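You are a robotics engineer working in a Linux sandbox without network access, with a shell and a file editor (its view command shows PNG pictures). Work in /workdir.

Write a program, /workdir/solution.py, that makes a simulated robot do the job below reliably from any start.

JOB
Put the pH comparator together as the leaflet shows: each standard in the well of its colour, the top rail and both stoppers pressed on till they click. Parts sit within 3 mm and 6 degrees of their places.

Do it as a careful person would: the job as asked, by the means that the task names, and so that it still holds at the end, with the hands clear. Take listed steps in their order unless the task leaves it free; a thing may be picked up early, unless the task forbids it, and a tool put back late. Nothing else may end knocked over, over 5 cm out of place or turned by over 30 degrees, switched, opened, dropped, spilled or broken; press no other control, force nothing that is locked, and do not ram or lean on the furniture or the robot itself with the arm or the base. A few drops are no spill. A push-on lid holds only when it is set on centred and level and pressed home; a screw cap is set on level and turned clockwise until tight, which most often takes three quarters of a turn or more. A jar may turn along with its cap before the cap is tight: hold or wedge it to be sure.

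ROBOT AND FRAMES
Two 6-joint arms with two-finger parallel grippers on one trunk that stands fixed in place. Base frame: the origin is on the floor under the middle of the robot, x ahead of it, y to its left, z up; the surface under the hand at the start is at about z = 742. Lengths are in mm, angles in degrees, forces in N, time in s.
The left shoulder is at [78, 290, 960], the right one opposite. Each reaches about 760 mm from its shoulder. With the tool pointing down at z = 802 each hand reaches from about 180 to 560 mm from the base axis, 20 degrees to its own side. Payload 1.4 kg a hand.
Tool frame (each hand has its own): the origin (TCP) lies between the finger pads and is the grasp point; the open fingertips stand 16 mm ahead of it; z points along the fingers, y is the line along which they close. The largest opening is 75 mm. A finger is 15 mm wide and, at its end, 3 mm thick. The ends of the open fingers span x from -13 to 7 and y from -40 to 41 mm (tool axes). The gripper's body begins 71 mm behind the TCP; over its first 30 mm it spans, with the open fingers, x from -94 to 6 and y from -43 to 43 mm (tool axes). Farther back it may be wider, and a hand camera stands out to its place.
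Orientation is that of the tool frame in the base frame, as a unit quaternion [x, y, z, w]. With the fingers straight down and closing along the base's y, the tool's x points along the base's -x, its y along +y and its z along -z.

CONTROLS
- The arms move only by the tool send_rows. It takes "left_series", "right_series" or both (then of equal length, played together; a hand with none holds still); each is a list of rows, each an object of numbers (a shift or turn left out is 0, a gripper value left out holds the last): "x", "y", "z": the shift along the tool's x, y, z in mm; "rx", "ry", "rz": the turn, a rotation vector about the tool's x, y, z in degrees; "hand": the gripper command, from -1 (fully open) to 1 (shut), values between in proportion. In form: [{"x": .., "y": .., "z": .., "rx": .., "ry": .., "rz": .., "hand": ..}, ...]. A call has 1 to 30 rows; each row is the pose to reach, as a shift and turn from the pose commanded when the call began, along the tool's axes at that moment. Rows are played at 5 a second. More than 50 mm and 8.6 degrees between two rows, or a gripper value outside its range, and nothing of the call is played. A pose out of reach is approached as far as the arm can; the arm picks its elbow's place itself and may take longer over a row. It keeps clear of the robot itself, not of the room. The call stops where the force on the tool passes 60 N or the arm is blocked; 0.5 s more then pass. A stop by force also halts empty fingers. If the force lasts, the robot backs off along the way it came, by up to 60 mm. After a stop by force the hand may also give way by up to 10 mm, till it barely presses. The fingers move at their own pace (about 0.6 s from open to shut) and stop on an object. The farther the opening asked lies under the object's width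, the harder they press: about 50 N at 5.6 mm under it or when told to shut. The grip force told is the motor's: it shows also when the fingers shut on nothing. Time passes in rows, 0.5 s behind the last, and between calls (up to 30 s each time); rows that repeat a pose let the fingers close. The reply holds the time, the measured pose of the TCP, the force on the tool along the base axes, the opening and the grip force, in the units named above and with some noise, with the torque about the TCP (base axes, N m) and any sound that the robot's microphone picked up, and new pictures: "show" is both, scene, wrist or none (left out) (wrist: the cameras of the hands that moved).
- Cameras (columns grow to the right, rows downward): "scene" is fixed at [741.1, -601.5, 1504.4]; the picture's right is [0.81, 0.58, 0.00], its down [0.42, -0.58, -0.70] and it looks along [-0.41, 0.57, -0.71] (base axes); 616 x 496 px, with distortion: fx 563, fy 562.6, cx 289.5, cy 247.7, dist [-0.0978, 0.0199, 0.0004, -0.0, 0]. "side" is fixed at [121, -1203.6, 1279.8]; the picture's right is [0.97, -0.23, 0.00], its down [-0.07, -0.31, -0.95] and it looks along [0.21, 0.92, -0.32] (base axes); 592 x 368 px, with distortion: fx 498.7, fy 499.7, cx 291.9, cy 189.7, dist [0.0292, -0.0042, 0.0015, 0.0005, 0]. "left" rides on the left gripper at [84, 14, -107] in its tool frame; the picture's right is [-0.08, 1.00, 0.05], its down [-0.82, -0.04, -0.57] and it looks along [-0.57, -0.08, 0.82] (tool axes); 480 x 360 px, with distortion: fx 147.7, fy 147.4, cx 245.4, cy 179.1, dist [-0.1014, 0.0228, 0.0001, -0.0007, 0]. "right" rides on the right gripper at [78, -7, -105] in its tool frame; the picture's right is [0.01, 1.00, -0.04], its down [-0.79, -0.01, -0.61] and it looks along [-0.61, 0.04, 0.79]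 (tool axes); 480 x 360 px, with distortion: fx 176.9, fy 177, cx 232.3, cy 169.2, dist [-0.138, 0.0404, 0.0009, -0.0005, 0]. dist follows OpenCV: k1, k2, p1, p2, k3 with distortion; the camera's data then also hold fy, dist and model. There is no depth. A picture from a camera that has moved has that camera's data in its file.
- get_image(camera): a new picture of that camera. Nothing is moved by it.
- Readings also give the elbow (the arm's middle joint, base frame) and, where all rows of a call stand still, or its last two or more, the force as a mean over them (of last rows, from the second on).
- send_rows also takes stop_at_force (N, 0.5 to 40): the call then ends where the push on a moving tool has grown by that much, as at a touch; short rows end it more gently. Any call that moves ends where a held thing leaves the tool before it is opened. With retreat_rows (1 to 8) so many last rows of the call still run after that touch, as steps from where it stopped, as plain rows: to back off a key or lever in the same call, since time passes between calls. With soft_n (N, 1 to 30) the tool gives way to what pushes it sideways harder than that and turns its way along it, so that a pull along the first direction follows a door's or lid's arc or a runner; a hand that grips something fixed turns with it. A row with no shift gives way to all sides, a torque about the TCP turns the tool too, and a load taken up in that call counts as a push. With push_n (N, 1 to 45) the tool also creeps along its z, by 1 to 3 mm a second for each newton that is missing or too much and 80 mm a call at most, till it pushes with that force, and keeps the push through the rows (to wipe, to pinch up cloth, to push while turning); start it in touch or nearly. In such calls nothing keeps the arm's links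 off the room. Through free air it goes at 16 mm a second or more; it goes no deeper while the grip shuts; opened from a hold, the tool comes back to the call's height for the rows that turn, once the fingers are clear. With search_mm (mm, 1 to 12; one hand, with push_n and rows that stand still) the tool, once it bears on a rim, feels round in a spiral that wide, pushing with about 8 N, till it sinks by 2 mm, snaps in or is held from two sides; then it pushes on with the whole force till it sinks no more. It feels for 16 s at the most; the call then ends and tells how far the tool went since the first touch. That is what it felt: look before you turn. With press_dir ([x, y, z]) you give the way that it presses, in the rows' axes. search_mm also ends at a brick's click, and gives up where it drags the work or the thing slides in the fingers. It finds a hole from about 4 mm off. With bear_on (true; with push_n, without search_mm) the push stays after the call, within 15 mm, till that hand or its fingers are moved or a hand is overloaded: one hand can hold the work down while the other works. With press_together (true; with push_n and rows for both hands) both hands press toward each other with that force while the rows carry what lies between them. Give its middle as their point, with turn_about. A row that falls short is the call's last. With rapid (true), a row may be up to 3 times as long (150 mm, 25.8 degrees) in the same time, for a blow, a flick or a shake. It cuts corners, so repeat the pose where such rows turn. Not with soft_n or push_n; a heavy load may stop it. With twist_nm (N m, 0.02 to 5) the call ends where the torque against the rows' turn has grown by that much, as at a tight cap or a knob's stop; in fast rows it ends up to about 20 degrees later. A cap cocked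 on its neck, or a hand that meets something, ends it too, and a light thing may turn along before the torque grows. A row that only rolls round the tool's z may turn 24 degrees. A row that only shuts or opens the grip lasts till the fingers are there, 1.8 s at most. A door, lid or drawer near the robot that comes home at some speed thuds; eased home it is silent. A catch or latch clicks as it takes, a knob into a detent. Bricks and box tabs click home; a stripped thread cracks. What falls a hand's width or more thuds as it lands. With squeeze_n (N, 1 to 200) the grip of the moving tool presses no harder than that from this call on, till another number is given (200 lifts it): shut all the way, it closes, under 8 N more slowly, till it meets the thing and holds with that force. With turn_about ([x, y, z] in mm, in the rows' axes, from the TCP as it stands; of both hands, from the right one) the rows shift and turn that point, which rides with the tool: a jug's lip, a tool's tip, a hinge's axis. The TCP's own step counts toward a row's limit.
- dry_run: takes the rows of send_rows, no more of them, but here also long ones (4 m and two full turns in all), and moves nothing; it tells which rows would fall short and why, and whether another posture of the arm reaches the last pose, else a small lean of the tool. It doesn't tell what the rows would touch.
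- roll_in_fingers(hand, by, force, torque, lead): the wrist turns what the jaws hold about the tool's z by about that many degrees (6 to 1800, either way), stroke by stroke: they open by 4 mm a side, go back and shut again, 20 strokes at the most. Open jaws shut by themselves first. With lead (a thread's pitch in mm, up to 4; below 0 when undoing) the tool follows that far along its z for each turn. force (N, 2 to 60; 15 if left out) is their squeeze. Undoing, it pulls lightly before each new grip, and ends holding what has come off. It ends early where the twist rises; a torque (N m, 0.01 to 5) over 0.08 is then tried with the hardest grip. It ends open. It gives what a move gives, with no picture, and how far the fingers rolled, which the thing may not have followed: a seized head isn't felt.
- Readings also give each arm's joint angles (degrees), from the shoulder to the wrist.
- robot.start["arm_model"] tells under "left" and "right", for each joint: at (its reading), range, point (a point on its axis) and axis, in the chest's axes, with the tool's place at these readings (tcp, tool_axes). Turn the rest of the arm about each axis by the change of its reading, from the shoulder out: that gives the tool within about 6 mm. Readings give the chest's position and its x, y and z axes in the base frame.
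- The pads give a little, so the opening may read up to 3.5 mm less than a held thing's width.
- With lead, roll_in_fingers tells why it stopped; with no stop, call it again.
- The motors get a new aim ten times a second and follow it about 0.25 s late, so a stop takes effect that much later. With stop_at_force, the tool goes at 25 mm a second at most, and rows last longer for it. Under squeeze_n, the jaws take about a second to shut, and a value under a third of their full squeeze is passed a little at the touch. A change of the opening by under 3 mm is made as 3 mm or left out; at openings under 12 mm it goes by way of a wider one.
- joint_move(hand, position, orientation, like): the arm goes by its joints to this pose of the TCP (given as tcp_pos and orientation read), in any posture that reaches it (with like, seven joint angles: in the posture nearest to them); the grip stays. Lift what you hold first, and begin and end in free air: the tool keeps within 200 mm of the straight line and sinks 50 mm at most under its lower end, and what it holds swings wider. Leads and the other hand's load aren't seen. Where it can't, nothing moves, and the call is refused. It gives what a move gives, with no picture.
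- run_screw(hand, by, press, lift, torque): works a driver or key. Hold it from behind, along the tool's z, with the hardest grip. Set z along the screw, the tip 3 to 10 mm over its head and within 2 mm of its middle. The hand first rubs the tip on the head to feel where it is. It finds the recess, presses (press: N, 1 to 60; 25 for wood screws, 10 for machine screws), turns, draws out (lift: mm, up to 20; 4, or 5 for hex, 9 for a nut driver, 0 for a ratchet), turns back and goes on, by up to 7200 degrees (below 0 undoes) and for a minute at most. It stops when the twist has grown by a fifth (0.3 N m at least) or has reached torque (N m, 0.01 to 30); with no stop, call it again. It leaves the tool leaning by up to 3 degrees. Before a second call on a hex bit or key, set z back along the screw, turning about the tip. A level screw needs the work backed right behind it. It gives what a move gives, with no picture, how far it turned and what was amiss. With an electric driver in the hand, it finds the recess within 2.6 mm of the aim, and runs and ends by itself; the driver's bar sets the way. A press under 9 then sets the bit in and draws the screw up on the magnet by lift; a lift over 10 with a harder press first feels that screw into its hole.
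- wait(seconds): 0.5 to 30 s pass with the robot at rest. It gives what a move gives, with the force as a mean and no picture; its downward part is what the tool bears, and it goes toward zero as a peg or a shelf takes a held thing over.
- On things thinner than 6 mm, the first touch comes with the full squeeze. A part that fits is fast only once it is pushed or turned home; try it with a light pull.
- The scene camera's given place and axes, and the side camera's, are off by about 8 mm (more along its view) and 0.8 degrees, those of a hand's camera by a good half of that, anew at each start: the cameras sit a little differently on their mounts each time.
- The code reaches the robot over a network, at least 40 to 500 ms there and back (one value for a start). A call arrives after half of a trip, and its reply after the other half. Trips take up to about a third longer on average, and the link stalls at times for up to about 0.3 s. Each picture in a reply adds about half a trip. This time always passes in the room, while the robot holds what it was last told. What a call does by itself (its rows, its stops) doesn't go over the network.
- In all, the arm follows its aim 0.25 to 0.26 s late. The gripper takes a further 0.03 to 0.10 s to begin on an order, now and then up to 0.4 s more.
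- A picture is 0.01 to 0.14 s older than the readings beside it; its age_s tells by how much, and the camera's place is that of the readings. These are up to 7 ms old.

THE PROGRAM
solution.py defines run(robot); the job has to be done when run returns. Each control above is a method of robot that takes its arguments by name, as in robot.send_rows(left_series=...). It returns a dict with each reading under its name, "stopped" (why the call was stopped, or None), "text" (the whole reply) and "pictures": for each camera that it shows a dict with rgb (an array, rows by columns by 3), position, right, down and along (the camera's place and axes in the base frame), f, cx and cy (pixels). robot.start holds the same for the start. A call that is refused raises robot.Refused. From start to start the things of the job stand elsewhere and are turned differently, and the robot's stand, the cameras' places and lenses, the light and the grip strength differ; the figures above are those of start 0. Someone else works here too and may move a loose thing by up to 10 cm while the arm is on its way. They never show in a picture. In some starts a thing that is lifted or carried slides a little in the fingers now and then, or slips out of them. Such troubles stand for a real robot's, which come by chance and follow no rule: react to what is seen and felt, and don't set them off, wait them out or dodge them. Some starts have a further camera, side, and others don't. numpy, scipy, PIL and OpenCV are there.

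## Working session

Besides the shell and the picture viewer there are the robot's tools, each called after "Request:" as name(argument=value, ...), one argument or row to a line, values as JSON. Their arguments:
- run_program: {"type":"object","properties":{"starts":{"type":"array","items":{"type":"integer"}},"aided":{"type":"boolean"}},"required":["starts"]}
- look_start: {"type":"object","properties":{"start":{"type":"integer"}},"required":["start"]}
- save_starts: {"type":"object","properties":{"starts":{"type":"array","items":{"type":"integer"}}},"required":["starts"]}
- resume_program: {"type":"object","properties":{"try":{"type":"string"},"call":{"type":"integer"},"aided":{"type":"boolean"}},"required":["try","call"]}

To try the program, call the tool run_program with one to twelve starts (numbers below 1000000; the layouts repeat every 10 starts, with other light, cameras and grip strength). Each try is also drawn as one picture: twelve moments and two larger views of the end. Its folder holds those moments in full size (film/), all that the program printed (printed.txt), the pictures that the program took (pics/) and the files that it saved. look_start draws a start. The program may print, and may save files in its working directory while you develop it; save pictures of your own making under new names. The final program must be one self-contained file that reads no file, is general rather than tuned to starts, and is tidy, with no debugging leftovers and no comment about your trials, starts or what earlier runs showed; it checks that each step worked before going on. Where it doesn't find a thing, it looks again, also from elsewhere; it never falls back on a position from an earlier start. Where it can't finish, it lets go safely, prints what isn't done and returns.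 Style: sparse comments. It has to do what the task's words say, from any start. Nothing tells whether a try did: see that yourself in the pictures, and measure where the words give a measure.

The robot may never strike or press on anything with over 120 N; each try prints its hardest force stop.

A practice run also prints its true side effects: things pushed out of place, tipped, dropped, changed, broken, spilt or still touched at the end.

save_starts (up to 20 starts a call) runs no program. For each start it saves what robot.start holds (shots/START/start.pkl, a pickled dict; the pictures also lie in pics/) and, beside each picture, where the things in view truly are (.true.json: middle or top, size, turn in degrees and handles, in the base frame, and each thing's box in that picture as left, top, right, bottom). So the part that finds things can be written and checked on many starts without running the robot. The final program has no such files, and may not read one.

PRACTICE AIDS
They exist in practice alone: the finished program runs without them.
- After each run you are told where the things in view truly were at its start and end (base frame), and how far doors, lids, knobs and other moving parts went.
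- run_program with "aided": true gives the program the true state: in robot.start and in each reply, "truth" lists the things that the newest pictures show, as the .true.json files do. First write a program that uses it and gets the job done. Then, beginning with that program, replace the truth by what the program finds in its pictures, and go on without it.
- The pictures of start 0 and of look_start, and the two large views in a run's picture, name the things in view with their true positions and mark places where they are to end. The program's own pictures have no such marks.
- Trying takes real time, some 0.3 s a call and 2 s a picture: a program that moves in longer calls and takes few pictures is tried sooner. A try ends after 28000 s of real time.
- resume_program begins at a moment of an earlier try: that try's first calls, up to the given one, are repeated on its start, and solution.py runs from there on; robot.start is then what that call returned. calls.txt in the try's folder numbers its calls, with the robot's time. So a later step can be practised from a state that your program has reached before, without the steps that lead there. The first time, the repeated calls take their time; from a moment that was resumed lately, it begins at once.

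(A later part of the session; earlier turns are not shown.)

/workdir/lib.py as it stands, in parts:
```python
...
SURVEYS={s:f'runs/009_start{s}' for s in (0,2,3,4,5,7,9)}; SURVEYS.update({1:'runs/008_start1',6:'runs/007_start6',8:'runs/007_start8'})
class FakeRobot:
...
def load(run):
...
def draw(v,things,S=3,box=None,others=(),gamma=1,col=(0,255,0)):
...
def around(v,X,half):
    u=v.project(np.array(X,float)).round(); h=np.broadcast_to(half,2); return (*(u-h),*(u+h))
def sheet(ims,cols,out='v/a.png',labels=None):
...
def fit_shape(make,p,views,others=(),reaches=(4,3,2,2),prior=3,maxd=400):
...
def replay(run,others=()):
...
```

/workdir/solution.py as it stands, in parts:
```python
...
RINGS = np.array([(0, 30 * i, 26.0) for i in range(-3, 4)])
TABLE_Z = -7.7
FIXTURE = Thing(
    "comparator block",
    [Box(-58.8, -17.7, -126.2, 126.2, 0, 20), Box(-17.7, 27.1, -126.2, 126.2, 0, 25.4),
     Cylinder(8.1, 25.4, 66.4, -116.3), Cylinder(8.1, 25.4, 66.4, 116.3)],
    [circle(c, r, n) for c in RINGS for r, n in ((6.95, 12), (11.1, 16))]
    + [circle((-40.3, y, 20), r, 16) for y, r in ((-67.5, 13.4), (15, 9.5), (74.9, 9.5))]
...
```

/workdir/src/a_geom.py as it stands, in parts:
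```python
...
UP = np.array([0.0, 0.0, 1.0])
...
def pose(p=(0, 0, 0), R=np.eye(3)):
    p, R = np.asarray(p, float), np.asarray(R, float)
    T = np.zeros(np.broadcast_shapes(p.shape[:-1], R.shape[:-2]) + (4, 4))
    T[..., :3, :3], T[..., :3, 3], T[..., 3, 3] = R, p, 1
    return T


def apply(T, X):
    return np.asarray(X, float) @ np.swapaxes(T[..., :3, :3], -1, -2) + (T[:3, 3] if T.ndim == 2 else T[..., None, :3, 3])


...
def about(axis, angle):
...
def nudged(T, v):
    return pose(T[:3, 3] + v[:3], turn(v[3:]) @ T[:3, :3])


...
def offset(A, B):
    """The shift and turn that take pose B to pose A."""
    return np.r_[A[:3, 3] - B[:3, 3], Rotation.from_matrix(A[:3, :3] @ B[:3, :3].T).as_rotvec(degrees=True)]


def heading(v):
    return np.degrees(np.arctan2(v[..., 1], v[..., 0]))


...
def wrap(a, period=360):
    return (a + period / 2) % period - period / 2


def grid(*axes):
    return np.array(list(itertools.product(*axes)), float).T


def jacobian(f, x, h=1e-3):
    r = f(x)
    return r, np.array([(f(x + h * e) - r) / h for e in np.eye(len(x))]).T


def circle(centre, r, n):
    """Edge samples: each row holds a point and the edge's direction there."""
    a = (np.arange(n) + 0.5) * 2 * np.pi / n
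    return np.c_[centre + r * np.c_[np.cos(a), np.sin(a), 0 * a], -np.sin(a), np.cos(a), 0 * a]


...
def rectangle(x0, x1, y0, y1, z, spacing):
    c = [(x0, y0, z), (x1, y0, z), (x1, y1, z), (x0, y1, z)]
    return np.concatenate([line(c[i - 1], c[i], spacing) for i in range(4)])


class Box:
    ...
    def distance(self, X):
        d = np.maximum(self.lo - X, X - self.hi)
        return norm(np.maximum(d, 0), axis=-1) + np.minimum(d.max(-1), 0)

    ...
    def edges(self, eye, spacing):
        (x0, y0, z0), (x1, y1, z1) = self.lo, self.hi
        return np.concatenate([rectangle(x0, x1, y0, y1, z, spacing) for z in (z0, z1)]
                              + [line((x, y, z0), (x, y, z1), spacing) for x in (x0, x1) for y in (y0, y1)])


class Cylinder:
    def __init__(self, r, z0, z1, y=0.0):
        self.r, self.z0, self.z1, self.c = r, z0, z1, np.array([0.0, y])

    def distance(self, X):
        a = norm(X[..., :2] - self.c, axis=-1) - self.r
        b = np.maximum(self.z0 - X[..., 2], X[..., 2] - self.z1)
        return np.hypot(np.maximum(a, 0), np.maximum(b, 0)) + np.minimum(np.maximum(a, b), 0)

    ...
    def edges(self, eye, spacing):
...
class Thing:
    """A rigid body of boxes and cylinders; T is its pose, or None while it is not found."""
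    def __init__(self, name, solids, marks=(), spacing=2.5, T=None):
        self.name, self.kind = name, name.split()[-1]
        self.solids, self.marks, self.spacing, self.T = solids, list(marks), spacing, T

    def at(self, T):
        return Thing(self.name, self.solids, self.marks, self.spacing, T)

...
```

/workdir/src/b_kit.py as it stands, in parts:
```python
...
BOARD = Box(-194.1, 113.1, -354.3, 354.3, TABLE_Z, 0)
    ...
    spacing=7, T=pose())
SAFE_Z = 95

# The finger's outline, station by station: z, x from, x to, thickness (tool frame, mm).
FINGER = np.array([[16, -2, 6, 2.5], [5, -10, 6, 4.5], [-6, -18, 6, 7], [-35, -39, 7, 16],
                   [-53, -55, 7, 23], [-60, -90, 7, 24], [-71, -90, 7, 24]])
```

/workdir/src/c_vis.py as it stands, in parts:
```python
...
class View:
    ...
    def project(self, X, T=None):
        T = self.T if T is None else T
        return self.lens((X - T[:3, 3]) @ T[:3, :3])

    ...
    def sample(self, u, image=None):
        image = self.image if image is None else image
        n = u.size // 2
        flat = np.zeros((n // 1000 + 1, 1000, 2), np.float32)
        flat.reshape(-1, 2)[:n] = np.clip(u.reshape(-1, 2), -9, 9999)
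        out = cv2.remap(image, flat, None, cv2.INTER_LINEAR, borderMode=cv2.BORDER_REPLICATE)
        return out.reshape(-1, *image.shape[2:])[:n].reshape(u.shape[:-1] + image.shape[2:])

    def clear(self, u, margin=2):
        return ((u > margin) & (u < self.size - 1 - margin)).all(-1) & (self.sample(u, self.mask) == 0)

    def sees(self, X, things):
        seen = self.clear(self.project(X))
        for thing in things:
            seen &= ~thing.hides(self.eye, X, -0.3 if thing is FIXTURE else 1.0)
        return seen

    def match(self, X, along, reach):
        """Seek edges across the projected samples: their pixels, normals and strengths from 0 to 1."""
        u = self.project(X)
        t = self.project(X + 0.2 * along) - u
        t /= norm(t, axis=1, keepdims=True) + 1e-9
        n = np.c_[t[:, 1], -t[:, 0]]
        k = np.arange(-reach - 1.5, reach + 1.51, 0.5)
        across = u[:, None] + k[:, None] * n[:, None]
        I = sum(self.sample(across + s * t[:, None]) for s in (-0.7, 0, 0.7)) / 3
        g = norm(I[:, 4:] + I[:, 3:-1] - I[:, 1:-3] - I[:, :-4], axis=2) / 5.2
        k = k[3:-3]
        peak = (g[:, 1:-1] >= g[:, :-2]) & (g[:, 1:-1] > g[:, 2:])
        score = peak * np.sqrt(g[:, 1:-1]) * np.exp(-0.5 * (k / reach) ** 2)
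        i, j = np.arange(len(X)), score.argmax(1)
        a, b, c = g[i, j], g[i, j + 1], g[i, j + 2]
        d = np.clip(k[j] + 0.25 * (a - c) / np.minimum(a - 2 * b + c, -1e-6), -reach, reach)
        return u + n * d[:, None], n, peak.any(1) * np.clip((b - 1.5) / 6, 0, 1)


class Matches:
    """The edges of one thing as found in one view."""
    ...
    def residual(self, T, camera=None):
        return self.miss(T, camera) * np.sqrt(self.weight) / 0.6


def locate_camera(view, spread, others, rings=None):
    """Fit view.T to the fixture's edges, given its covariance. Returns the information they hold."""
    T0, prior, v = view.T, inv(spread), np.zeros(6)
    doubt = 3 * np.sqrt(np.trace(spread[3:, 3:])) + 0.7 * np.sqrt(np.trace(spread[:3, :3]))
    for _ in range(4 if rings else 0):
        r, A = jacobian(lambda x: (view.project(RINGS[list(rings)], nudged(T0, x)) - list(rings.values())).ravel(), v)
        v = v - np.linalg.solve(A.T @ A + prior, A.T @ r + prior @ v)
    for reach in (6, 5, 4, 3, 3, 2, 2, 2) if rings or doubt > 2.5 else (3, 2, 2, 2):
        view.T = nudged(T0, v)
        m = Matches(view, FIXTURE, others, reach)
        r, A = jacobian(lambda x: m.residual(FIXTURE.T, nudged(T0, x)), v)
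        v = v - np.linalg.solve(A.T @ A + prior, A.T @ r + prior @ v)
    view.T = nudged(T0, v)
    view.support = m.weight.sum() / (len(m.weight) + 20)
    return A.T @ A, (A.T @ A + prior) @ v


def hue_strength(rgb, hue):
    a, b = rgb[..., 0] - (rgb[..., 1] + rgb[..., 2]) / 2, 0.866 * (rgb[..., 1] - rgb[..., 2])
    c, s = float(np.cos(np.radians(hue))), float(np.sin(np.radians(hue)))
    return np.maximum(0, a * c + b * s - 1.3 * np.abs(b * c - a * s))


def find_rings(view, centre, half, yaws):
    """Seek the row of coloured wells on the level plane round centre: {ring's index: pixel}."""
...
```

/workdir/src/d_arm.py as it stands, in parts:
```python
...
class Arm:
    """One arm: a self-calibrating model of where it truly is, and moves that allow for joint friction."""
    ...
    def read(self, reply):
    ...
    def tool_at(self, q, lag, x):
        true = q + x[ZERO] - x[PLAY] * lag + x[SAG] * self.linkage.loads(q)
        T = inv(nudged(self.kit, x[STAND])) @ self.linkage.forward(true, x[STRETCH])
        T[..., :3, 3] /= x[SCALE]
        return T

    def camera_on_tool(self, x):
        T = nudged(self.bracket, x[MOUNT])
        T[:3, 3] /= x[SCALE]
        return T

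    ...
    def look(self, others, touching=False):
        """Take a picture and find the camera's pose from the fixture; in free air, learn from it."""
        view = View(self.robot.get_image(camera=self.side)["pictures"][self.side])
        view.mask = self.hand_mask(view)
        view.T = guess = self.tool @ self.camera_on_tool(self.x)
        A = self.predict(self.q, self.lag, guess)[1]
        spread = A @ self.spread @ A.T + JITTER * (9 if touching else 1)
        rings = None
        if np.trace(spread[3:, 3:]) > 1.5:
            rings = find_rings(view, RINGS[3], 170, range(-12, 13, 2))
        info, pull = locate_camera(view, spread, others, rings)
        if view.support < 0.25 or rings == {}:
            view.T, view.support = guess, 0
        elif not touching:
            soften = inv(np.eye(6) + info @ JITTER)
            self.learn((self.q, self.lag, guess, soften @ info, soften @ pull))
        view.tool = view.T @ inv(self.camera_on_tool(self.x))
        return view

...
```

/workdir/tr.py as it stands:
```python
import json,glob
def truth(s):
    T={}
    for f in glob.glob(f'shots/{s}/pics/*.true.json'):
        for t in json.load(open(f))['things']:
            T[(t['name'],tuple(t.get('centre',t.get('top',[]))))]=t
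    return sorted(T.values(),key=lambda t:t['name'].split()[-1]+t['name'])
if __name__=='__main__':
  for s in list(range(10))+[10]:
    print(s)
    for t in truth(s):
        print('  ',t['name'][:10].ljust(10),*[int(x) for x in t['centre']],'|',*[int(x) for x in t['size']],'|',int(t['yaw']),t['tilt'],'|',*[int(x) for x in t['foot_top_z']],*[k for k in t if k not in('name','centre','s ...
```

View /workdir/v/a.png

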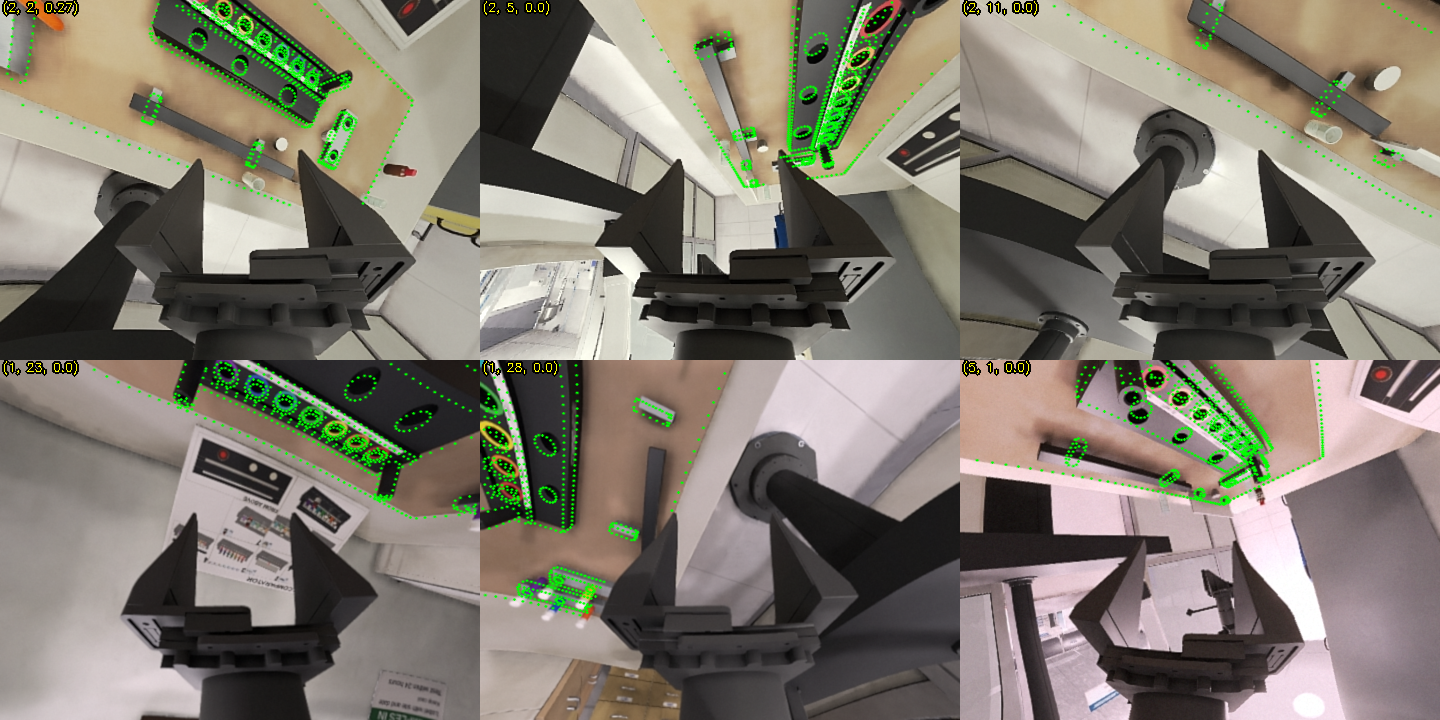

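```bash
cd /workdir && python3 - <<'E'
s=open('src/c_vis.py').read()
old=s[s.index("def locate_camera"):s.index("def hue_strength")]
new='''def locate_camera(view, spread, others, thorough):
    """Fit view.T, whose covariance is spread, to the fixture's edges. Returns the information they hold."""
    T0, prior = view.T, inv(spread)

    def solve(residual, v):
        r, A = jacobian(lambda x: residual(nudged(T0, x)).ravel(), v)
        return v - np.linalg.solve(A.T @ A + prior, A.T @ r + prior @ v), A.T @ A

    def settle(reaches, points=(), pixels=()):
        v = np.zeros(6)
        for _ in range(4 if len(points) else 0):
            v = solve(lambda T: view.project(points, T) - pixels, v)[0]
        for reach in reaches:
            view.T = nudged(T0, v)
            m = Matches(view, FIXTURE, others, reach)
            v, info = solve(lambda T: m.residual(FIXTURE.T, T), v)
        view.T = T0
        return m.weight.sum() / (len(m.weight) + 20), v, info

    fits, wide = [settle((3, 2, 2))], (6, 5, 4, 3, 2, 2, 2)
    if thorough or fits[0][0] < 0.45:
        E = FIXTURE.edges(view.eye)
        E = E[view.clear(view.project(E[:, :3]))]
        u, n = view.across(E[:, :3], E[:, 3:])
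        shifts = grid(*[np.arange(-15, 16, 1.5)] * 2).T
        if len(E) > 100:
            best = shifts[view.contrast(u + shifts[:, None], n).sum(1).argmax()]
            fits.append(settle(wide, E[::40, :3], u[::40] + best))
    if thorough:
        rings = find_rings(view, RINGS[3], 170, range(-12, 13, 2))
        fits.append(settle(wide, RINGS[list(rings)], list(rings.values())))
    view.support, v, info = max(fits, key=lambda fit: fit[0])
    view.T = nudged(T0, v)
    return info, (info + prior) @ v


'''
s=s.replace(old,new)
old=s[s.index("    def match(self"):s.index("        k = np.arange(-reach")]
new='''    def across(self, X, along):
        """The pixels of edge samples and the normals to the edges there."""
        u = self.project(X)
        t = self.project(X + 0.2 * along) - u
        return u, t[..., ::-1] * [1, -1] / (norm(t, axis=-1, keepdims=True) + 1e-9)

    def contrast(self, u, n):
        """How clearly, from 0 to 1, an edge with normal n passes through pixel u."""
        g = norm(self.sample(u + n) - self.sample(u - n), axis=-1)
        return self.clear(u) * g / (g + 30)

    def match(self, X, along, reach):
        """Seek edges across the projected samples: their pixels, normals and strengths from 0 to 1."""
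        u, n = self.across(X, along)
        t = n[:, ::-1] * [-1, 1]
'''
s=s.replace(old,new)
open('src/c_vis.py','w').write(s)
s=open('src/d_arm.py').read()
old=s[s.index("        rings = None\n"):s.index("            view.T, view.support = guess, 0")]
new='''        unsure = len(self.sightings) < 9
        info, pull = locate_camera(view, spread, others, unsure)
        if view.support < (0.42 if unsure else 0.33):
'''
open('src/d_arm.py','w').write(s.replace(old,new))
E
cat > t.py <<'E'
from lib import *
from multiprocessing import Pool
def one(s):
    L,V,arms=replay(SURVEYS[s])
    pickle.dump(([(v.T,v.support) for v in V],{k:a.x for k,a in arms.items()}),open(f'v/rep{s}.pkl','wb'))
    return s,' '.join(f'{v.side[0]}{int(v.support*100)}' for v in V),np.array([offset(v.T,arms[v.side].tool_at(v.q,v.lag,arms[v.side].x)@arms[v.side].camera_on_tool(arms[v.side].x)) for v in V if v.support]).std(0)
with Pool(2) as pool:
    for o in pool.map(one,range(10)): print(*o)
E
export OMP_NUM_THREADS=1; time python3 t.py
```

```text
0 l55 l53 l58 l51 l60 l58 l62 l54 l55 l55 l56 l51 l49 l49 l53 l45 l50 l51 r69 r62 r71 r66 r67 r60 r69 r67 r68 r66 r67 r59 r65 r71 r56 r68 r66 r64 r0 r42 [0.42 0.32 0.45 0.08 0.11 0.08]
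1 l56 l49 l56 l51 l49 l53 l58 l58 l52 l58 l46 l48 l48 l54 l51 l49 l47 r63 r65 r69 r68 r58 r63 r72 r63 r67 r66 r59 r66 r46 r59 r66 r64 r0 r51 r54 r33 r42 [0.87 0.63 0.37 0.07 0.13 0.08]
2 l73 l69 l75 l71 l65 l68 l75 l70 l67 l73 l69 l44 l60 l68 l69 l68 l63 l58 r64 r50 r53 r56 r50 r56 r52 r58 r64 r60 r49 r50 r57 r66 r51 r49 r47 r52 r34 r44 [0.19 0.2  0.31 0.05 0.07 0.06]
3 l70 l63 l61 l73 l68 l67 l72 l64 l67 l62 l73 l58 l68 l64 l64 l67 l59 r70 r65 r75 r74 r72 r70 r60 r66 r70 r63 r71 r51 r62 r72 r73 r58 r60 r62 r0 r64 [0.26 0.24 0.28 0.06 0.08 0.06]
4 l70 l64 l70 l67 l66 l72 l71 l67 l67 l72 l67 l70 l56 l58 l68 l63 l60 l66 r70 r61 r68 r67 r69 r60 r63 r68 r71 r68 r62 r59 r65 r59 r67 r67 r63 r49 r44 r54 [0.27 0.23 0.3  0.06 0.07 0.06]
5 l67 l60 l63 l72 l76 l66 l70 l65 l62 l67 l67 l67 l59 l68 l59 l64 l62 l60 r68 r65 r69 r68 r71 r63 r66 r66 r72 r70 r63 r60 r69 r74 r48 r49 r61 r60 r42 r59 [0.23 0.23 0.4  0.08 0.09 0.06]
6 l67 l64 l65 l68 l73 l62 l68 l68 l67 l66 l66 l64 l70 l64 l59 l67 l65 r70 r64 r69 r71 r72 r64 r69 r73 r69 r69 r67 r58 r66 r63 r57 r67 r65 r57 r42 r50 [0.39 0.31 0.35 0.07 0.09 0.07]
7 l62 l61 l66 l57 l60 l61 l60 l65 l59 l51 l49 l53 l64 l56 l59 l57 l58 r71 r68 r66 r71 r71 r69 r73 r69 r71 r67 r67 r69 r66 r65 r55 r66 r67 r49 r39 r50 [0.48 0.57 0.38 0.08 0.13 0.11]
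8 l69 l59 l63 l67 l63 l73 l66 l72 l68 l69 l62 l58 l61 l62 l61 l61 l61 r62 r71 r72 r69 r63 r71 r70 r72 r66 r71 r72 r59 r65 r68 r63 r62 r63 r65 r56 r44 [0.26 0.3  0.31 0.08 0.08 0.09]
9 l61 l62 l60 l65 l64 l63 l67 l62 l55 l54 l53 l54 l58 l60 l59 l57 l55 r67 r68 r72 r66 r69 r71 r74 r70 r68 r61 r66 r63 r60 r64 r56 r71 r66 r0 r53 r54 [0.28 0.4  0.37 0.06 0.08 0.08]
real	0m39.665s
user	1m5.754s
sys	0m0.933s
```

```bash
cd /workdir && cat >> lib.py <<'E'
BLK={0:(472,-25,6),1:(588,94,8),2:(585,-156,-2),3:(607,12,4),4:(466,26,14),5:(517,-71,7),6:(486,7,10),7:(528,-205,-7),8:(461,-59,-1),9:(586,-240,-9)}
def survey(s):
    L,V,arms=load(SURVEYS[s]); P,X=pickle.load(open(f'v/rep{s}.pkl','rb'))
    for v,(T,sup) in zip(V,P): v.T,v.support=T,sup
    for k in arms: arms[k].x=X[k]
    return V,arms
def kit_truth(s):
    T=truth(s%10); sc=[t for t in T if t['name']=='top rail'][0]['size'][0]/250
    z0=[t for t in T if t['name']=='opal screen'][0]['foot_top_z'][0]
    x,y,a=BLK[s%10]; K=pose((x,y,z0),about(2,a))@pose((15.85*sc,0,0))
    return [(t['name'],apply(inv(K),[*t['centre'][:2],t['foot_top_z'][0]])/sc,wrap(t['yaw']-a-90,180)) for t in T if 'bo' not in t['name'].split()[-1][:2] and 'block' not in t['name'] or 'bottle' in t['name']]
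E
cat > t.py <<'E'
from lib import *
ims=[];lab=[]
for kind in('standard','cell','stopper','bottle'):
    C=[]
    for s in range(10):
        V,_=survey(s)
        for n,p,a in kit_truth(s):
            if n.split()[-1]==kind:
                c=p+[0,0,10 if kind=='stopper' else 27]
                for v in V:
                    u=v.project(c+np.array([[0,0,-30],[0,0,30],[0,10,0],[10,0,0],[0,0,0]]))
                    if v.clear(u,15).all(): C.append((norm(u[0]-u[1]),s,v,c))
    C.sort(key=lambda c:-c[0]); seen=set()
    for l,s,v,c in C:
        if s in seen or len(seen)>5: continue
        seen.add(s); ims.append(draw(v,[],3.5,around(v,c,35))); lab.append(s)
sheet(ims,6,labels=lab)
E
python3 t.py
```

```text
(no output)
```

View /workdir/v/a.png

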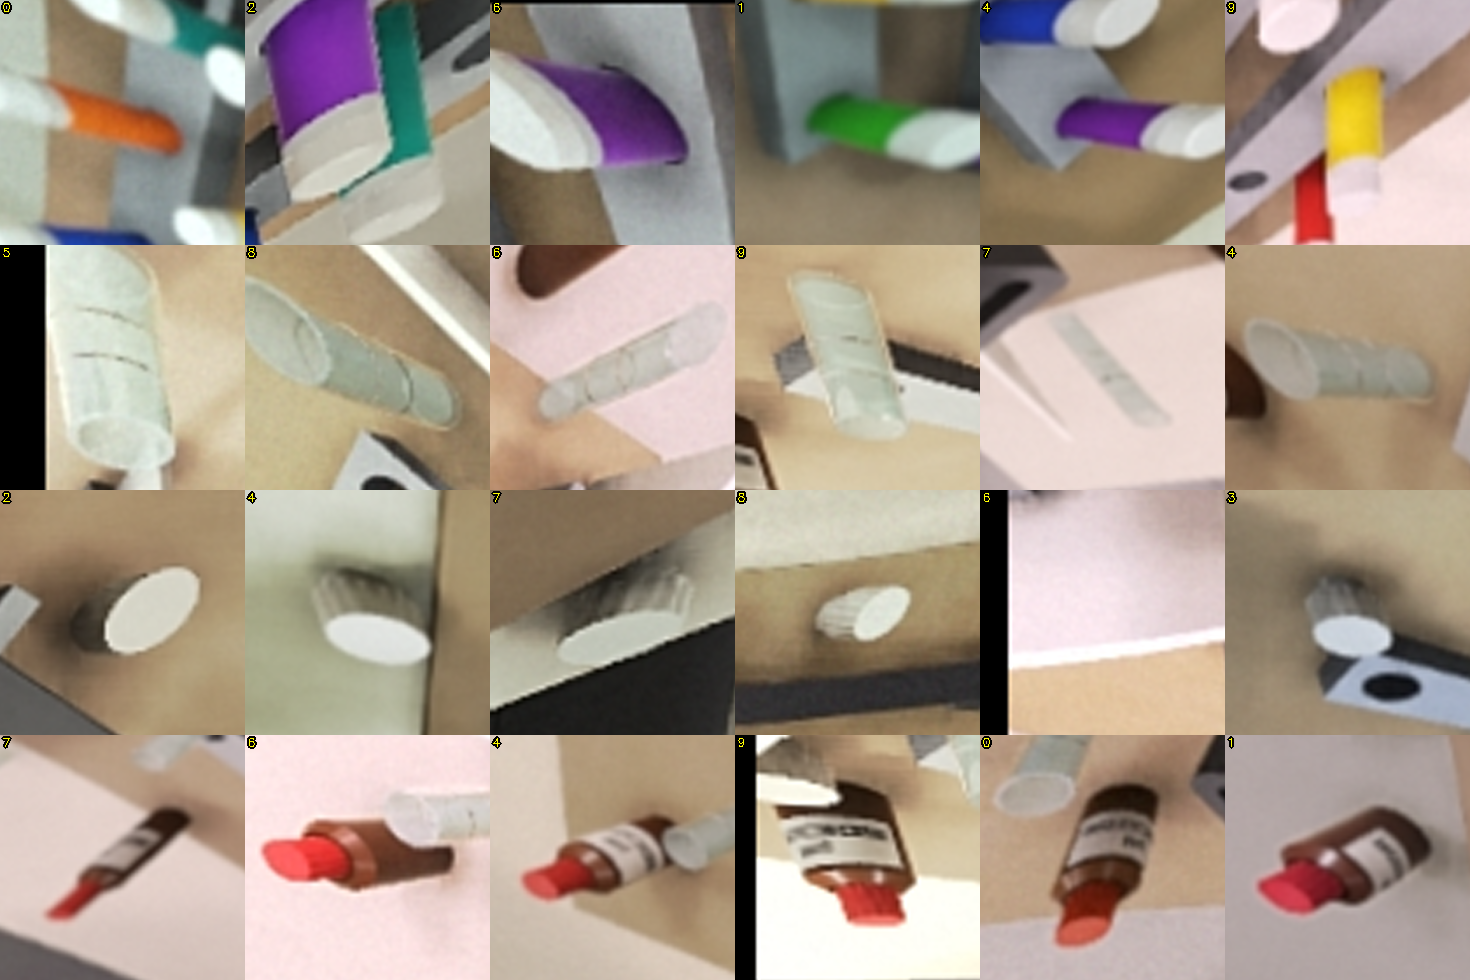

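```bash
cd /workdir && cat > t.py <<'E'
from lib import *
from multiprocessing import Pool
M={'standard':(lambda p:([Cylinder(p[0],0,p[1]),Cylinder(p[2],p[1],p[3])],[]),[7,44,7,58]),
'cell':(lambda p:([Cylinder(p[0],0,p[1])],[circle((0,0,p[1]),p[2],16)]),[9.25,48.4,8]),
'stopper':(lambda p:([Cylinder(p[0],0,p[1]),Cylinder(p[2],p[1],p[3])],[]),[7.7,7,10.2,18.6]),
'bottle':(lambda p:([Cylinder(p[0],0,p[1]),Cylinder(p[2],p[4],p[3])],[]),[13,38,7.5,54,42]),
'rail':(lambda p:([Box(-p[0],p[0],-p[1],p[1],p[2],p[3])],[]),[9.25,125.1,8.1,20.5]),
'screen':(lambda p:([Box(-p[0],p[0],-p[1],p[1],0,p[2])],[]),[2,100.4,56])}
def one(s):
    V,_=survey(s); out=[]
    TH=[Thing(n,*M[n.split()[-1]][0](M[n.split()[-1]][1]),2.5,pose(p,about(2,a))) for n,p,a in kit_truth(s)]
    for th,(n,c,a) in zip(TH,kit_truth(s)):
        mk,p=M[th.kind]; z=0 if c[2]>-3 else TABLE_Z
        f=lambda p:Thing(n,*mk(p[3:]),2.5,pose((p[0],p[1],z),about(2,p[2])))
        if th.kind=='rail': p=np.add(p,[0,0,c[2],c[2]])
        q,sd=fit_shape(f,[c[0],c[1],a,*p],[v for v in V if v.support>.45],[FIXTURE]+[t for t in TH if t is not th],reaches=(3,2,1.5),maxd=300)
        out.append((th.kind,s,q,c))
    return out
with Pool(2) as pool: O=sum(pool.map(one,range(10)),[])
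for k in M:
    P=np.array([np.r_[o[2][:2]-o[3][:2],o[2][3:]] for o in O if o[0]==k]); print(k,np.median(P,0),P.std(0))
for o in O:
    if o[0]=='rail': print(o[1:])
E
export OMP_NUM_THREADS=1; time python3 t.py
```

```text
standard [-0.43  0.55  6.75 44.45  6.97 57.02] [0.81 0.57 0.18 0.29 0.09 0.24]
cell [ 0.35 -0.27  9.16 48.25  8.77] [0.88 0.32 0.22 0.3  0.29]
stopper [ 0.02 -0.59  7.03  7.21 10.16 18.53] [1.07 0.53 0.5  0.62 0.14 0.4 ]
bottle [-0.14 -0.57 12.61 36.56  7.22 54.11 41.78] [1.28 0.43 0.21 0.45 0.19 0.67 1.17]
rail [ -0.61  -0.02   9.14 124.97  12.25  22.57] [0.54 0.48 0.12 0.53 3.12 2.55]
screen [  0.06  -0.39   1.82 100.52  56.15] [0.79 0.57 0.06 0.17 0.4 ]
(0, array([-140.  ,   13.92,   -1.94,    9.13,  124.99,   12.72,   22.8 ]), array([-140.06,   14.02,    2.88]))
(1, array([-173.84,   98.01,   10.23,    9.04,  124.75,    9.27,   19.72]), array([-172.63,   98.78,    0.  ]))
(2, array([-147.74,   -6.18,   -0.38,    8.97,  124.86,   12.03,   23.13]), array([-147.17,   -6.58,    2.99]))
(3, array([-109.54,  211.59,  -88.14,    9.41,  123.25,    2.03,   14.42]), array([-108.17,  211.59,   -8.06]))
(4, array([-155.9 ,   81.43,    7.9 ,    9.23,  125.04,   10.43,   21.02]), array([-155.24,   81.23,    0.  ]))
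(5, array([-130.34,   15.94,    0.28,    8.99,  124.94,   12.48,   22.92]), array([-130.06,   15.98,    2.91]))
(6, array([-150.8 ,   11.2 ,    6.82,    9.14,  125.01,   12.56,   23.04]), array([-149.73,   10.81,    2.91]))
(7, array([-136.75,   83.46,   14.16,    9.21,  124.95,   11.24,   21.  ]), array([-137.14,   83.28,    0.  ]))
(8, array([-138.53,   18.85,    0.03,    9.17,  125.1 ,   12.76,   22.34]), array([-138.19,   20.05,    2.02]))
(9, array([-152.47,   24.72,   -4.96,    9.11,  125.2 ,   12.47,   22.93]), array([-151.57,   24.96,    2.81]))
real	0m20.639s
user	0m34.046s
sys	0m0.172s
```

```bash
cd /workdir && python3 - <<'E'
s=open('src/b_kit.py').read()
s=s.replace("SAFE_Z = 95\n",'''SAFE_Z = 95
SHAPES = {
    "screen": ([Box(-1.85, 1.85, -100.5, 100.5, 0, 56.1)], [], 5),
    "standard": ([Cylinder(6.85, 0, 44.5), Cylinder(6.95, 44.5, 57.2)], [], 2.5),
    "rail": ([Box(-9.15, 9.15, -125, 125, 8.7, 20.2), Cylinder(3.7, 0, 8.7, -116.1), Cylinder(3.7, 0, 8.7, 116.1)], [], 4),
    "cell": ([Cylinder(9.2, 0, 48.3)], [], 2.5),
    "stopper": ([Cylinder(7.3, 0, 7.2), Cylinder(10.15, 7.2, 18.5)], [], 2.5),
    "bottle": ([Cylinder(12.8, 0, 36.6), Cylinder(7.25, 41.8, 54.1)], [], 2.5),
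}
''')
open('src/b_kit.py','w').write(s)
s=open('src/a_geom.py').read()
s=s.replace('''        self.r, self.z0, self.z1, self.c = r, z0, z1, np.array([0.0, y])
''','''        self.r, self.z0, self.z1, self.c = r, z0, z1, np.array([0.0, y])
        self.lo, self.hi = np.array([-r, y - r, z0]), np.array([r, y + r, z1])
''')
s=s.replace('''        self.solids, self.marks, self.spacing, self.T = solids, list(marks), spacing, T
''','''        self.solids, self.marks, self.spacing, self.T = solids, list(marks), spacing, T
        self.radius, self.length, self.height = np.max([s.hi for s in solids], axis=0)
        self.round = self.radius == self.length
''')
open('src/a_geom.py','w').write(s)
E
cat > src/c_wfind.py <<'E'
def edge_map(views, z, xs, ys):
    """The edges that the views agree on at height z, each as strength * exp(2i * direction of its normal)."""
    total, weight = np.zeros((len(xs), len(ys)), np.complex64), np.full((len(xs), len(ys)), 0.03, np.float32)
    for view in views:
        i, j = (np.flatnonzero(abs(g - e) < 1.3 * view.eye[2]) for g, e in zip((xs, ys), view.eye))
        i, j = i[:len(i) // 5 * 5], j[:len(j) // 5 * 5]
        if len(i) and len(j):
            X = np.stack(np.broadcast_arrays(xs[i[2::5], None], ys[j[2::5]], z), -1)
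            u, far = view.project(X), norm(view.eye - X, axis=-1)
            w = view.clear(u, 6) * ((view.eye[2] - z) / far) ** 2 * (200 / far) ** 2
            w = w * cv2.erode((w > 0).astype(np.uint8), None, borderValue=0)
            u, w = (cv2.resize(a.astype(np.float32), (len(j), len(i))) for a in (u, w))
            top = cv2.remap(view.image, u, None, cv2.INTER_LINEAR)
            g = np.square(cv2.Sobel(top, -1, 0, 1) + 1j * cv2.Sobel(top, -1, 1, 0)).sum(-1)
            window = np.s_[i[0]:i[-1] + 1, j[0]:j[-1] + 1]
            total[window] += w * g / (abs(g) + 50 ** 2)
            weight[window] += w
    return total / weight


def outline_peaks(edges, outline, yaws, count):
    """The best places for a level outline in an edge map: (score, row, column, yaw)."""
    best, angle = np.zeros(edges.shape, np.float32), np.zeros(edges.shape)
    half = int(abs(outline[:, :2]).max() * 1.1) + 2
    for yaw in yaws:
        R, kernel = about(2, yaw), np.zeros((2 * half + 1,) * 2, np.complex64)
        cells = np.round(outline[:, :3] @ R.T).astype(int) + half
        np.add.at(kernel, (cells[:, 0], cells[:, 1]), -np.exp(2j * np.radians(heading(outline[:, 3:]) + yaw)))
        score = sum(cv2.filter2D(f(edges).copy(), -1, f(kernel).copy()) for f in (np.real, np.imag)) / len(outline)
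        angle[score > best], best = yaw, np.maximum(best, score)
    i, j = np.nonzero((best == cv2.dilate(best, np.ones((15, 15)))) & (best > 0.08))
    return sorted(zip(best[i, j], i, j, angle[i, j]), reverse=True)[:count]


def fit_pose(thing, views, others, doubt, reaches=(3, 2, 2), axes=None):
    """Fit a thing to the views. doubt is how far it may shift along and turn about axes. Returns pose and support."""
    axes = pose(thing.T[:3, 3]) if axes is None else axes
    local, prior, v = inv(axes) @ thing.T, np.diag(np.maximum(doubt, 1e-3) ** -2.0), np.zeros(6)
    for reach in reaches:
        found = [Matches(view, thing.at(axes @ nudged(pose(), v) @ local), others, reach) for view in views]
        r, A = jacobian(lambda x: np.concatenate([m.residual(axes @ nudged(pose(), x) @ local) for m in found]), v)
        v = v - np.linalg.solve(A.T @ A + prior, A.T @ r + prior @ v)
    return axes @ nudged(pose(), v) @ local, sum(m.weight.sum() for m in found) / (len(r) + 10)


def colour(views, thing, z, others):
    """The median colour of a thing's side at height z, or of its top."""
    found = []
    for view in views:
        eye = apply(inv(thing.T), view.eye) - z * UP
        toward = eye * [1, thing.round, 0]
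        toward /= norm(toward) + 1e-9
        if z >= thing.height or toward @ eye > 0.3 * norm(eye):
            X = apply(thing.T, [z * UP + toward * thing.radius * (z < thing.height)])
            found += list(view.sample(view.project(X))[view.sees(X, others)])
    return np.median(found, axis=0) if found else np.zeros(3)


E
cat > t.py <<'E'
from lib import *
from multiprocessing import Pool
import time
xs,ys=np.arange(-290,170.),np.arange(-540,480.)
def one(s):
    V,_=survey(s); out=[]; KT=kit_truth(s); t0=time.time()
    for kind in SHAPES:
        th=Thing(kind,*SHAPES[kind]); C=[]
        for z in ((2.7,-1,-6) if kind=='rail' else (0,TABLE_Z)):
            E=edge_map(V,z+th.height,xs,ys)
            ol=circle(0,th.radius,64) if th.round else rectangle(-th.radius,th.radius,-th.length,th.length,0,1)
            for sc,i,j,a in outline_peaks(E,ol,[0] if th.round else np.arange(-90,90,1.5),14):
                if kind=='rail' or (BOARD.distance(np.array([xs[i],ys[j],-4]))<0)==(z==0): C.append((sc,xs[i],ys[j]))
        P=np.array([p[:2] for n,p,a in KT if n.endswith(kind)]); C=np.array(C); D=norm(C[:,None,1:]-P,axis=2)
        out.append(f"{kind[:4]} {min(max(C[d<(4 if th.round else 15),0],default=0) for d in D.T):.2f}/{max(C[D.min(1)>(4 if th.round else 60),0],default=0):.2f}")
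    return s,' '.join(out),round(time.time()-t0)
with Pool(2) as pool:
    for o in pool.map(one,range(10)): print(*o)
E
export OMP_NUM_THREADS=1; time python3 t.py
```

```text
0 scre 0.89/0.65 stan 0.87/0.66 rail 0.70/0.55 cell 0.65/0.67 stop 0.95/0.84 bott 0.00/0.39 27
1 scre 0.80/0.54 stan 0.83/0.73 rail 0.74/0.59 cell 0.51/0.70 stop 0.74/0.80 bott 0.00/0.41 31
2 scre 0.84/0.68 stan 0.77/0.65 rail 0.75/0.59 cell 0.58/0.60 stop 0.92/0.84 bott 0.00/0.43 27
3 scre 0.78/0.61 stan 0.79/0.72 rail 0.70/0.51 cell 0.56/0.58 stop 0.54/0.80 bott 0.55/0.39 31
4 scre 0.83/0.70 stan 0.86/0.77 rail 0.70/0.49 cell 0.65/0.73 stop 0.76/0.86 bott 0.00/0.44 29
5 scre 0.82/0.58 stan 0.83/0.72 rail 0.79/0.51 cell 0.58/0.60 stop 0.89/0.86 bott 0.00/0.40 26
6 scre 0.81/0.56 stan 0.89/0.77 rail 0.73/0.51 cell 0.66/0.67 stop 0.95/0.87 bott 0.46/0.37 32
7 scre 0.90/0.62 stan 0.78/0.72 rail 0.65/0.47 cell 0.38/0.72 stop 0.73/0.80 bott 0.00/0.52 25
8 scre 0.90/0.68 stan 0.83/0.74 rail 0.74/0.49 cell 0.69/0.66 stop 0.93/0.86 bott 0.62/0.38 25
9 scre 0.80/0.64 stan 0.75/0.78 rail 0.78/0.62 cell 0.71/0.63 stop 0.67/0.81 bott 0.00/0.49 25
real	2m43.827s
user	4m16.201s
sys	0m22.832s
```

```bash
cd /workdir && cat > t.py <<'E'
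from lib import *
from multiprocessing import Pool
import time,colorsys
xs,ys=np.arange(-290,170.),np.arange(-540,480.)
def hsv(c): 
    h,s,v=colorsys.rgb_to_hsv(*(c+1)); return h*360,s*100,v
def one(s):
    V,_=survey(s); out=[]; KT=kit_truth(s); found=[]
    for kind in ('rail','screen','bottle','standard','stopper','cell'):
        th=Thing(kind,*SHAPES[kind]); P=np.array([p[:2] for n,p,a in KT if n.endswith(kind)]); new=[]
        for z in ((1,-5) if kind=='rail' else (0,TABLE_Z)):
            E=edge_map(V,z+th.height,xs,ys)
            ol=circle(0,th.solids[-1].r,64) if th.round else rectangle(-th.radius,th.radius,-th.length,th.length,0,1)
            for sc,i,j,a in outline_peaks(E,ol,[0] if th.round else np.arange(-90,90,2),30 if th.round else 4):
                if not th.round or (BOARD.distance(np.array([xs[i],ys[j],-4]))<0)==(z==0):
                    c=th.at(pose((xs[i],ys[j],z),about(2,a))); mid=apply(c.T,[0,0,th.height*.7])
                    if min(t.distance(mid) for t in found+[FIXTURE])<th.radius-2 or sc<.25: continue
                    W=sorted(V,key=lambda v:norm(v.eye-mid)+1000*(not v.clear(v.project(mid))))[:6]
                    c.T,sup=fit_pose(c,W,found+[FIXTURE],[3,3,0,0,0,0] if th.round else [3,5,3,1,0,2])
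                    ok=norm(P-c.T[:2,3],axis=1).min()<4 and (kind!='screen' or abs(c.T[2,3])<2)
                    out.append((kind,ok,s,sc*100,sup*100,*hsv(colour(W,c,th.height,found+[FIXTURE])),*hsv(colour(W,c,th.height*.65,found+[FIXTURE])),*c.T[:3,3]))
                    if ok: new.append(c)
        found+=new
    return out
with Pool(2) as pool: O=sum(pool.map(one,range(10)),[])
pickle.dump(O,open('v/cand.pkl','wb'))
for kind in SHAPES:
    A=np.array([o[2:] for o in O if o[0]==kind and o[1]]); B=np.array([o[2:] for o in O if o[0]==kind and not o[1]])
    print(kind,len(A),A.min(0).astype(int)[1:9],A.max(0).astype(int)[1:9]); print(B[np.argsort(-B[:,1]*B[:,2])[:5]].astype(int))
print(np.sort([o[8] for o in O if o[0]=='standard' and o[1]]).astype(int))
E
export OMP_NUM_THREADS=1; time python3 t.py
```

```text
screen 10 [ 74  36  22   0 205   0   0   1] [ 90  72 352   7 256 344  23 227]
[[   4   81   60   28    7  255   33   22  185 -141 -256    0]
 [   8   66   55   67    5  231    0    0    1 -155 -245   -5]
 [   0   73   39   90    7  197   23   16  170 -174 -237   -4]
 [   4   72   39   24   13  217   29   22  170 -139 -249   -6]
 [   7   73   38   55    6  208    0    0    1 -154 -243   -6]]
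standard 70 [ 74  43   5   0 204   0  50  70] [ 93  70 352  10 255 359  97 241]
[[   4   76   18   39   28  120   41   37  115 -157  299    0]
 [   8   39   27   89    6  199   88    9  191   47 -302    0]
 [   9   51   20   31   21  203  275    9  200 -188  302    0]
 [   9   64   14   27   27  201   29    9  223 -170  309    0]
 [   9   38   23   16    6   42  300    1  187  -14  -87    0]]
rail 18 [44 21 29  1 61  0  0  1] [ 75  66 352  15 103 221  38  76]
[[   9   50   42   48    7  239   44   13  232  158  -61   -6]
 [   7   53   34  337    8   76   25   29   48 -147  124    2]
 [   2   58   30  245    8   76   30    7   92 -149  -91    0]
 [   3   43   41  218    2  212   13    1  177  152 -144   -6]
 [   3   43   39  334    1  214   49    1  180  151 -155   -6]]
cell 20 [ 38  31   9   1 155  19   3 131] [ 75  65 205  18 226 173  21 225]
[[   9   52   21   31   34  165   39   15  159 -113 -237    0]
 [   9   44   23   20    7   40  354    3  225  -10  -89    0]
 [   9   38   23   29    6   43   99    3  204  -10  -62    0]
 [   2   42   20  217   52   59  236   10  217   -9  -59    0]
 [   2   32   25  359   38   21   58    1  223  -13   75    0]]
stopper 20 [ 54  32  22   1 201   9   4  86] [ 96  71 357   8 255 247  30 202]
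[[   9   39   32   57   10  189   41   13  191 -105 -167    0]
 [   3   32   30   61    3  164  147    3  168 -102 -338    0]
 [   8   29   33   86    8  190   99    7  188   54 -302    0]
 [   7   27   35   88   10  170   58   14  164  -98 -169    0]
 [   6   31   24   14    9   99   20   27   96 -245  402   -7]]
bottle 10 [ 70  31   2  43 193   8  23  84] [ 82  58 359  73 255  31  62 167]
[[   3   76   32  228    5  222  228   80  126    4  326    0]
 [   6   79   29  143    3  241  175   72  102   12  299    0]
 [   3   76   28  225    7  229  270   71  111  -43  238    0]
 [   3   79   26  222    6  220   21   87  183  -43  299    0]
 [   7   80   25   30    5  215  357   80  149 -157  298    0]]
[  0   0   4  15  16  17  17  18  19  21  22  22  23  44  44  45  47  49  49  50  51  51  53 110 110 112 113 113 115 116 118 121 123 169 171 172 175 175 180 184 185 185 189 222 223 225 225 226 227
 227 228 230 232 268 272 273 278 279 280 281 283 285 285 353 354 355 357 358 358 359]
real	2m9.544s
user	3m26.798s
sys	0m13.575s
```

```bash
cd /workdir && cat > t.py <<'E'
from lib import *
D=[]
for s in range(10):
    L=pickle.load(open(SURVEYS[s]+'/log.pkl','rb'))
    for m in L['moves']:
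        c=m['cmd']
        if m['synced'] and len(c)>6: D.append((2*s+(m['side']=='left'),c[-1]-m['q'],c[-1]-c[-6],m['loads'],c[-1]-c[-4],m['q']))
g=np.array([d[0] for d in D]); E,W,Ld,W2,Q=(np.array([d[k] for d in D]) for k in(1,2,3,4,5)); print(len(g))
for j in range(6):
    for sg in(-1,1):
        ok=(W[:,j]*sg>1.5)&(W2[:,j]*sg>0); A=np.c_[np.ones(ok.sum()),Ld[ok,j]]; c=np.linalg.lstsq(A,E[ok,j],rcond=None)[0]; r=E[ok,j]-A@c
        gm=np.array([r[g[ok]==k].mean() for k in g[ok]])
        print(j,sg,ok.sum(),c.round(3).tolist(),'mean %.2f sd %.2f res %.2f within %.2f'%(E[ok,j].mean(),E[ok,j].std(),r.std(),(r-gm).std()),'load',Ld[ok,j].min().round(1),Ld[ok,j].max().round(1),'corr speed %.2f'%np.corrcoef(r,abs(W[ok,j]))[0,1])
a=Arm(FakeRobot(L['log'][0][2]),'left'); print(a.linkage.limits,abs(a.linkage.links),a.linkage.wrist,a.linkage.sign)
E
python3 t.py
```

```text
374
0 -1 76 [-0.398, 0.0] mean -0.40 sd 0.14 res 0.14 within 0.09 load 0.0 0.0 corr speed 0.39
0 1 48 [0.427, 0.0] mean 0.43 sd 0.13 res 0.13 within 0.08 load 0.0 0.0 corr speed -0.07
1 -1 47 [-0.228, -0.172] mean -1.85 sd 0.30 res 0.21 within 0.13 load 6.5 11.3 corr speed 0.08
1 1 67 [0.707, 0.068] mean 1.48 sd 0.41 res 0.41 within 0.29 load 9.1 13.0 corr speed -0.24
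2 -1 72 [-0.785, -0.055] mean -1.06 sd 0.73 res 0.73 within 0.56 load 4.3 5.9 corr speed 0.21
2 1 77 [0.566, 0.05] mean 0.81 sd 0.39 res 0.39 within 0.33 load 3.7 5.9 corr speed 0.01
3 -1 48 [-0.727, -0.353] mean -0.88 sd 0.34 res 0.29 within 0.19 load -0.3 1.1 corr speed -0.31
3 1 62 [0.777, 0.133] mean 0.82 sd 0.46 res 0.46 within 0.38 load -0.3 1.0 corr speed -0.01
4 -1 39 [-0.879, -1.203] mean -1.10 sd 0.19 res 0.16 within 0.09 load -0.0 0.3 corr speed -0.24
4 1 33 [0.842, -1.107] mean 1.00 sd 0.19 res 0.15 within 0.10 load -0.3 0.1 corr speed 0.18
5 -1 122 [-0.803, 0.0] mean -0.80 sd 0.16 res 0.16 within 0.13 load -0.0 -0.0 corr speed 0.09
5 1 128 [0.792, 0.0] mean 0.79 sd 0.15 res 0.15 within 0.12 load 0.0 0.0 corr speed 0.10
[[-148.    -88.     20.78  -88.      2.   -118.  ]
 [ 173.    118.    175.     88.    178.    118.  ]] [ 45.5  264.01 252.24  74.03] [ -44.     -0.   -166.25] [-1.  1.  1.  1.  1.  1.]
```

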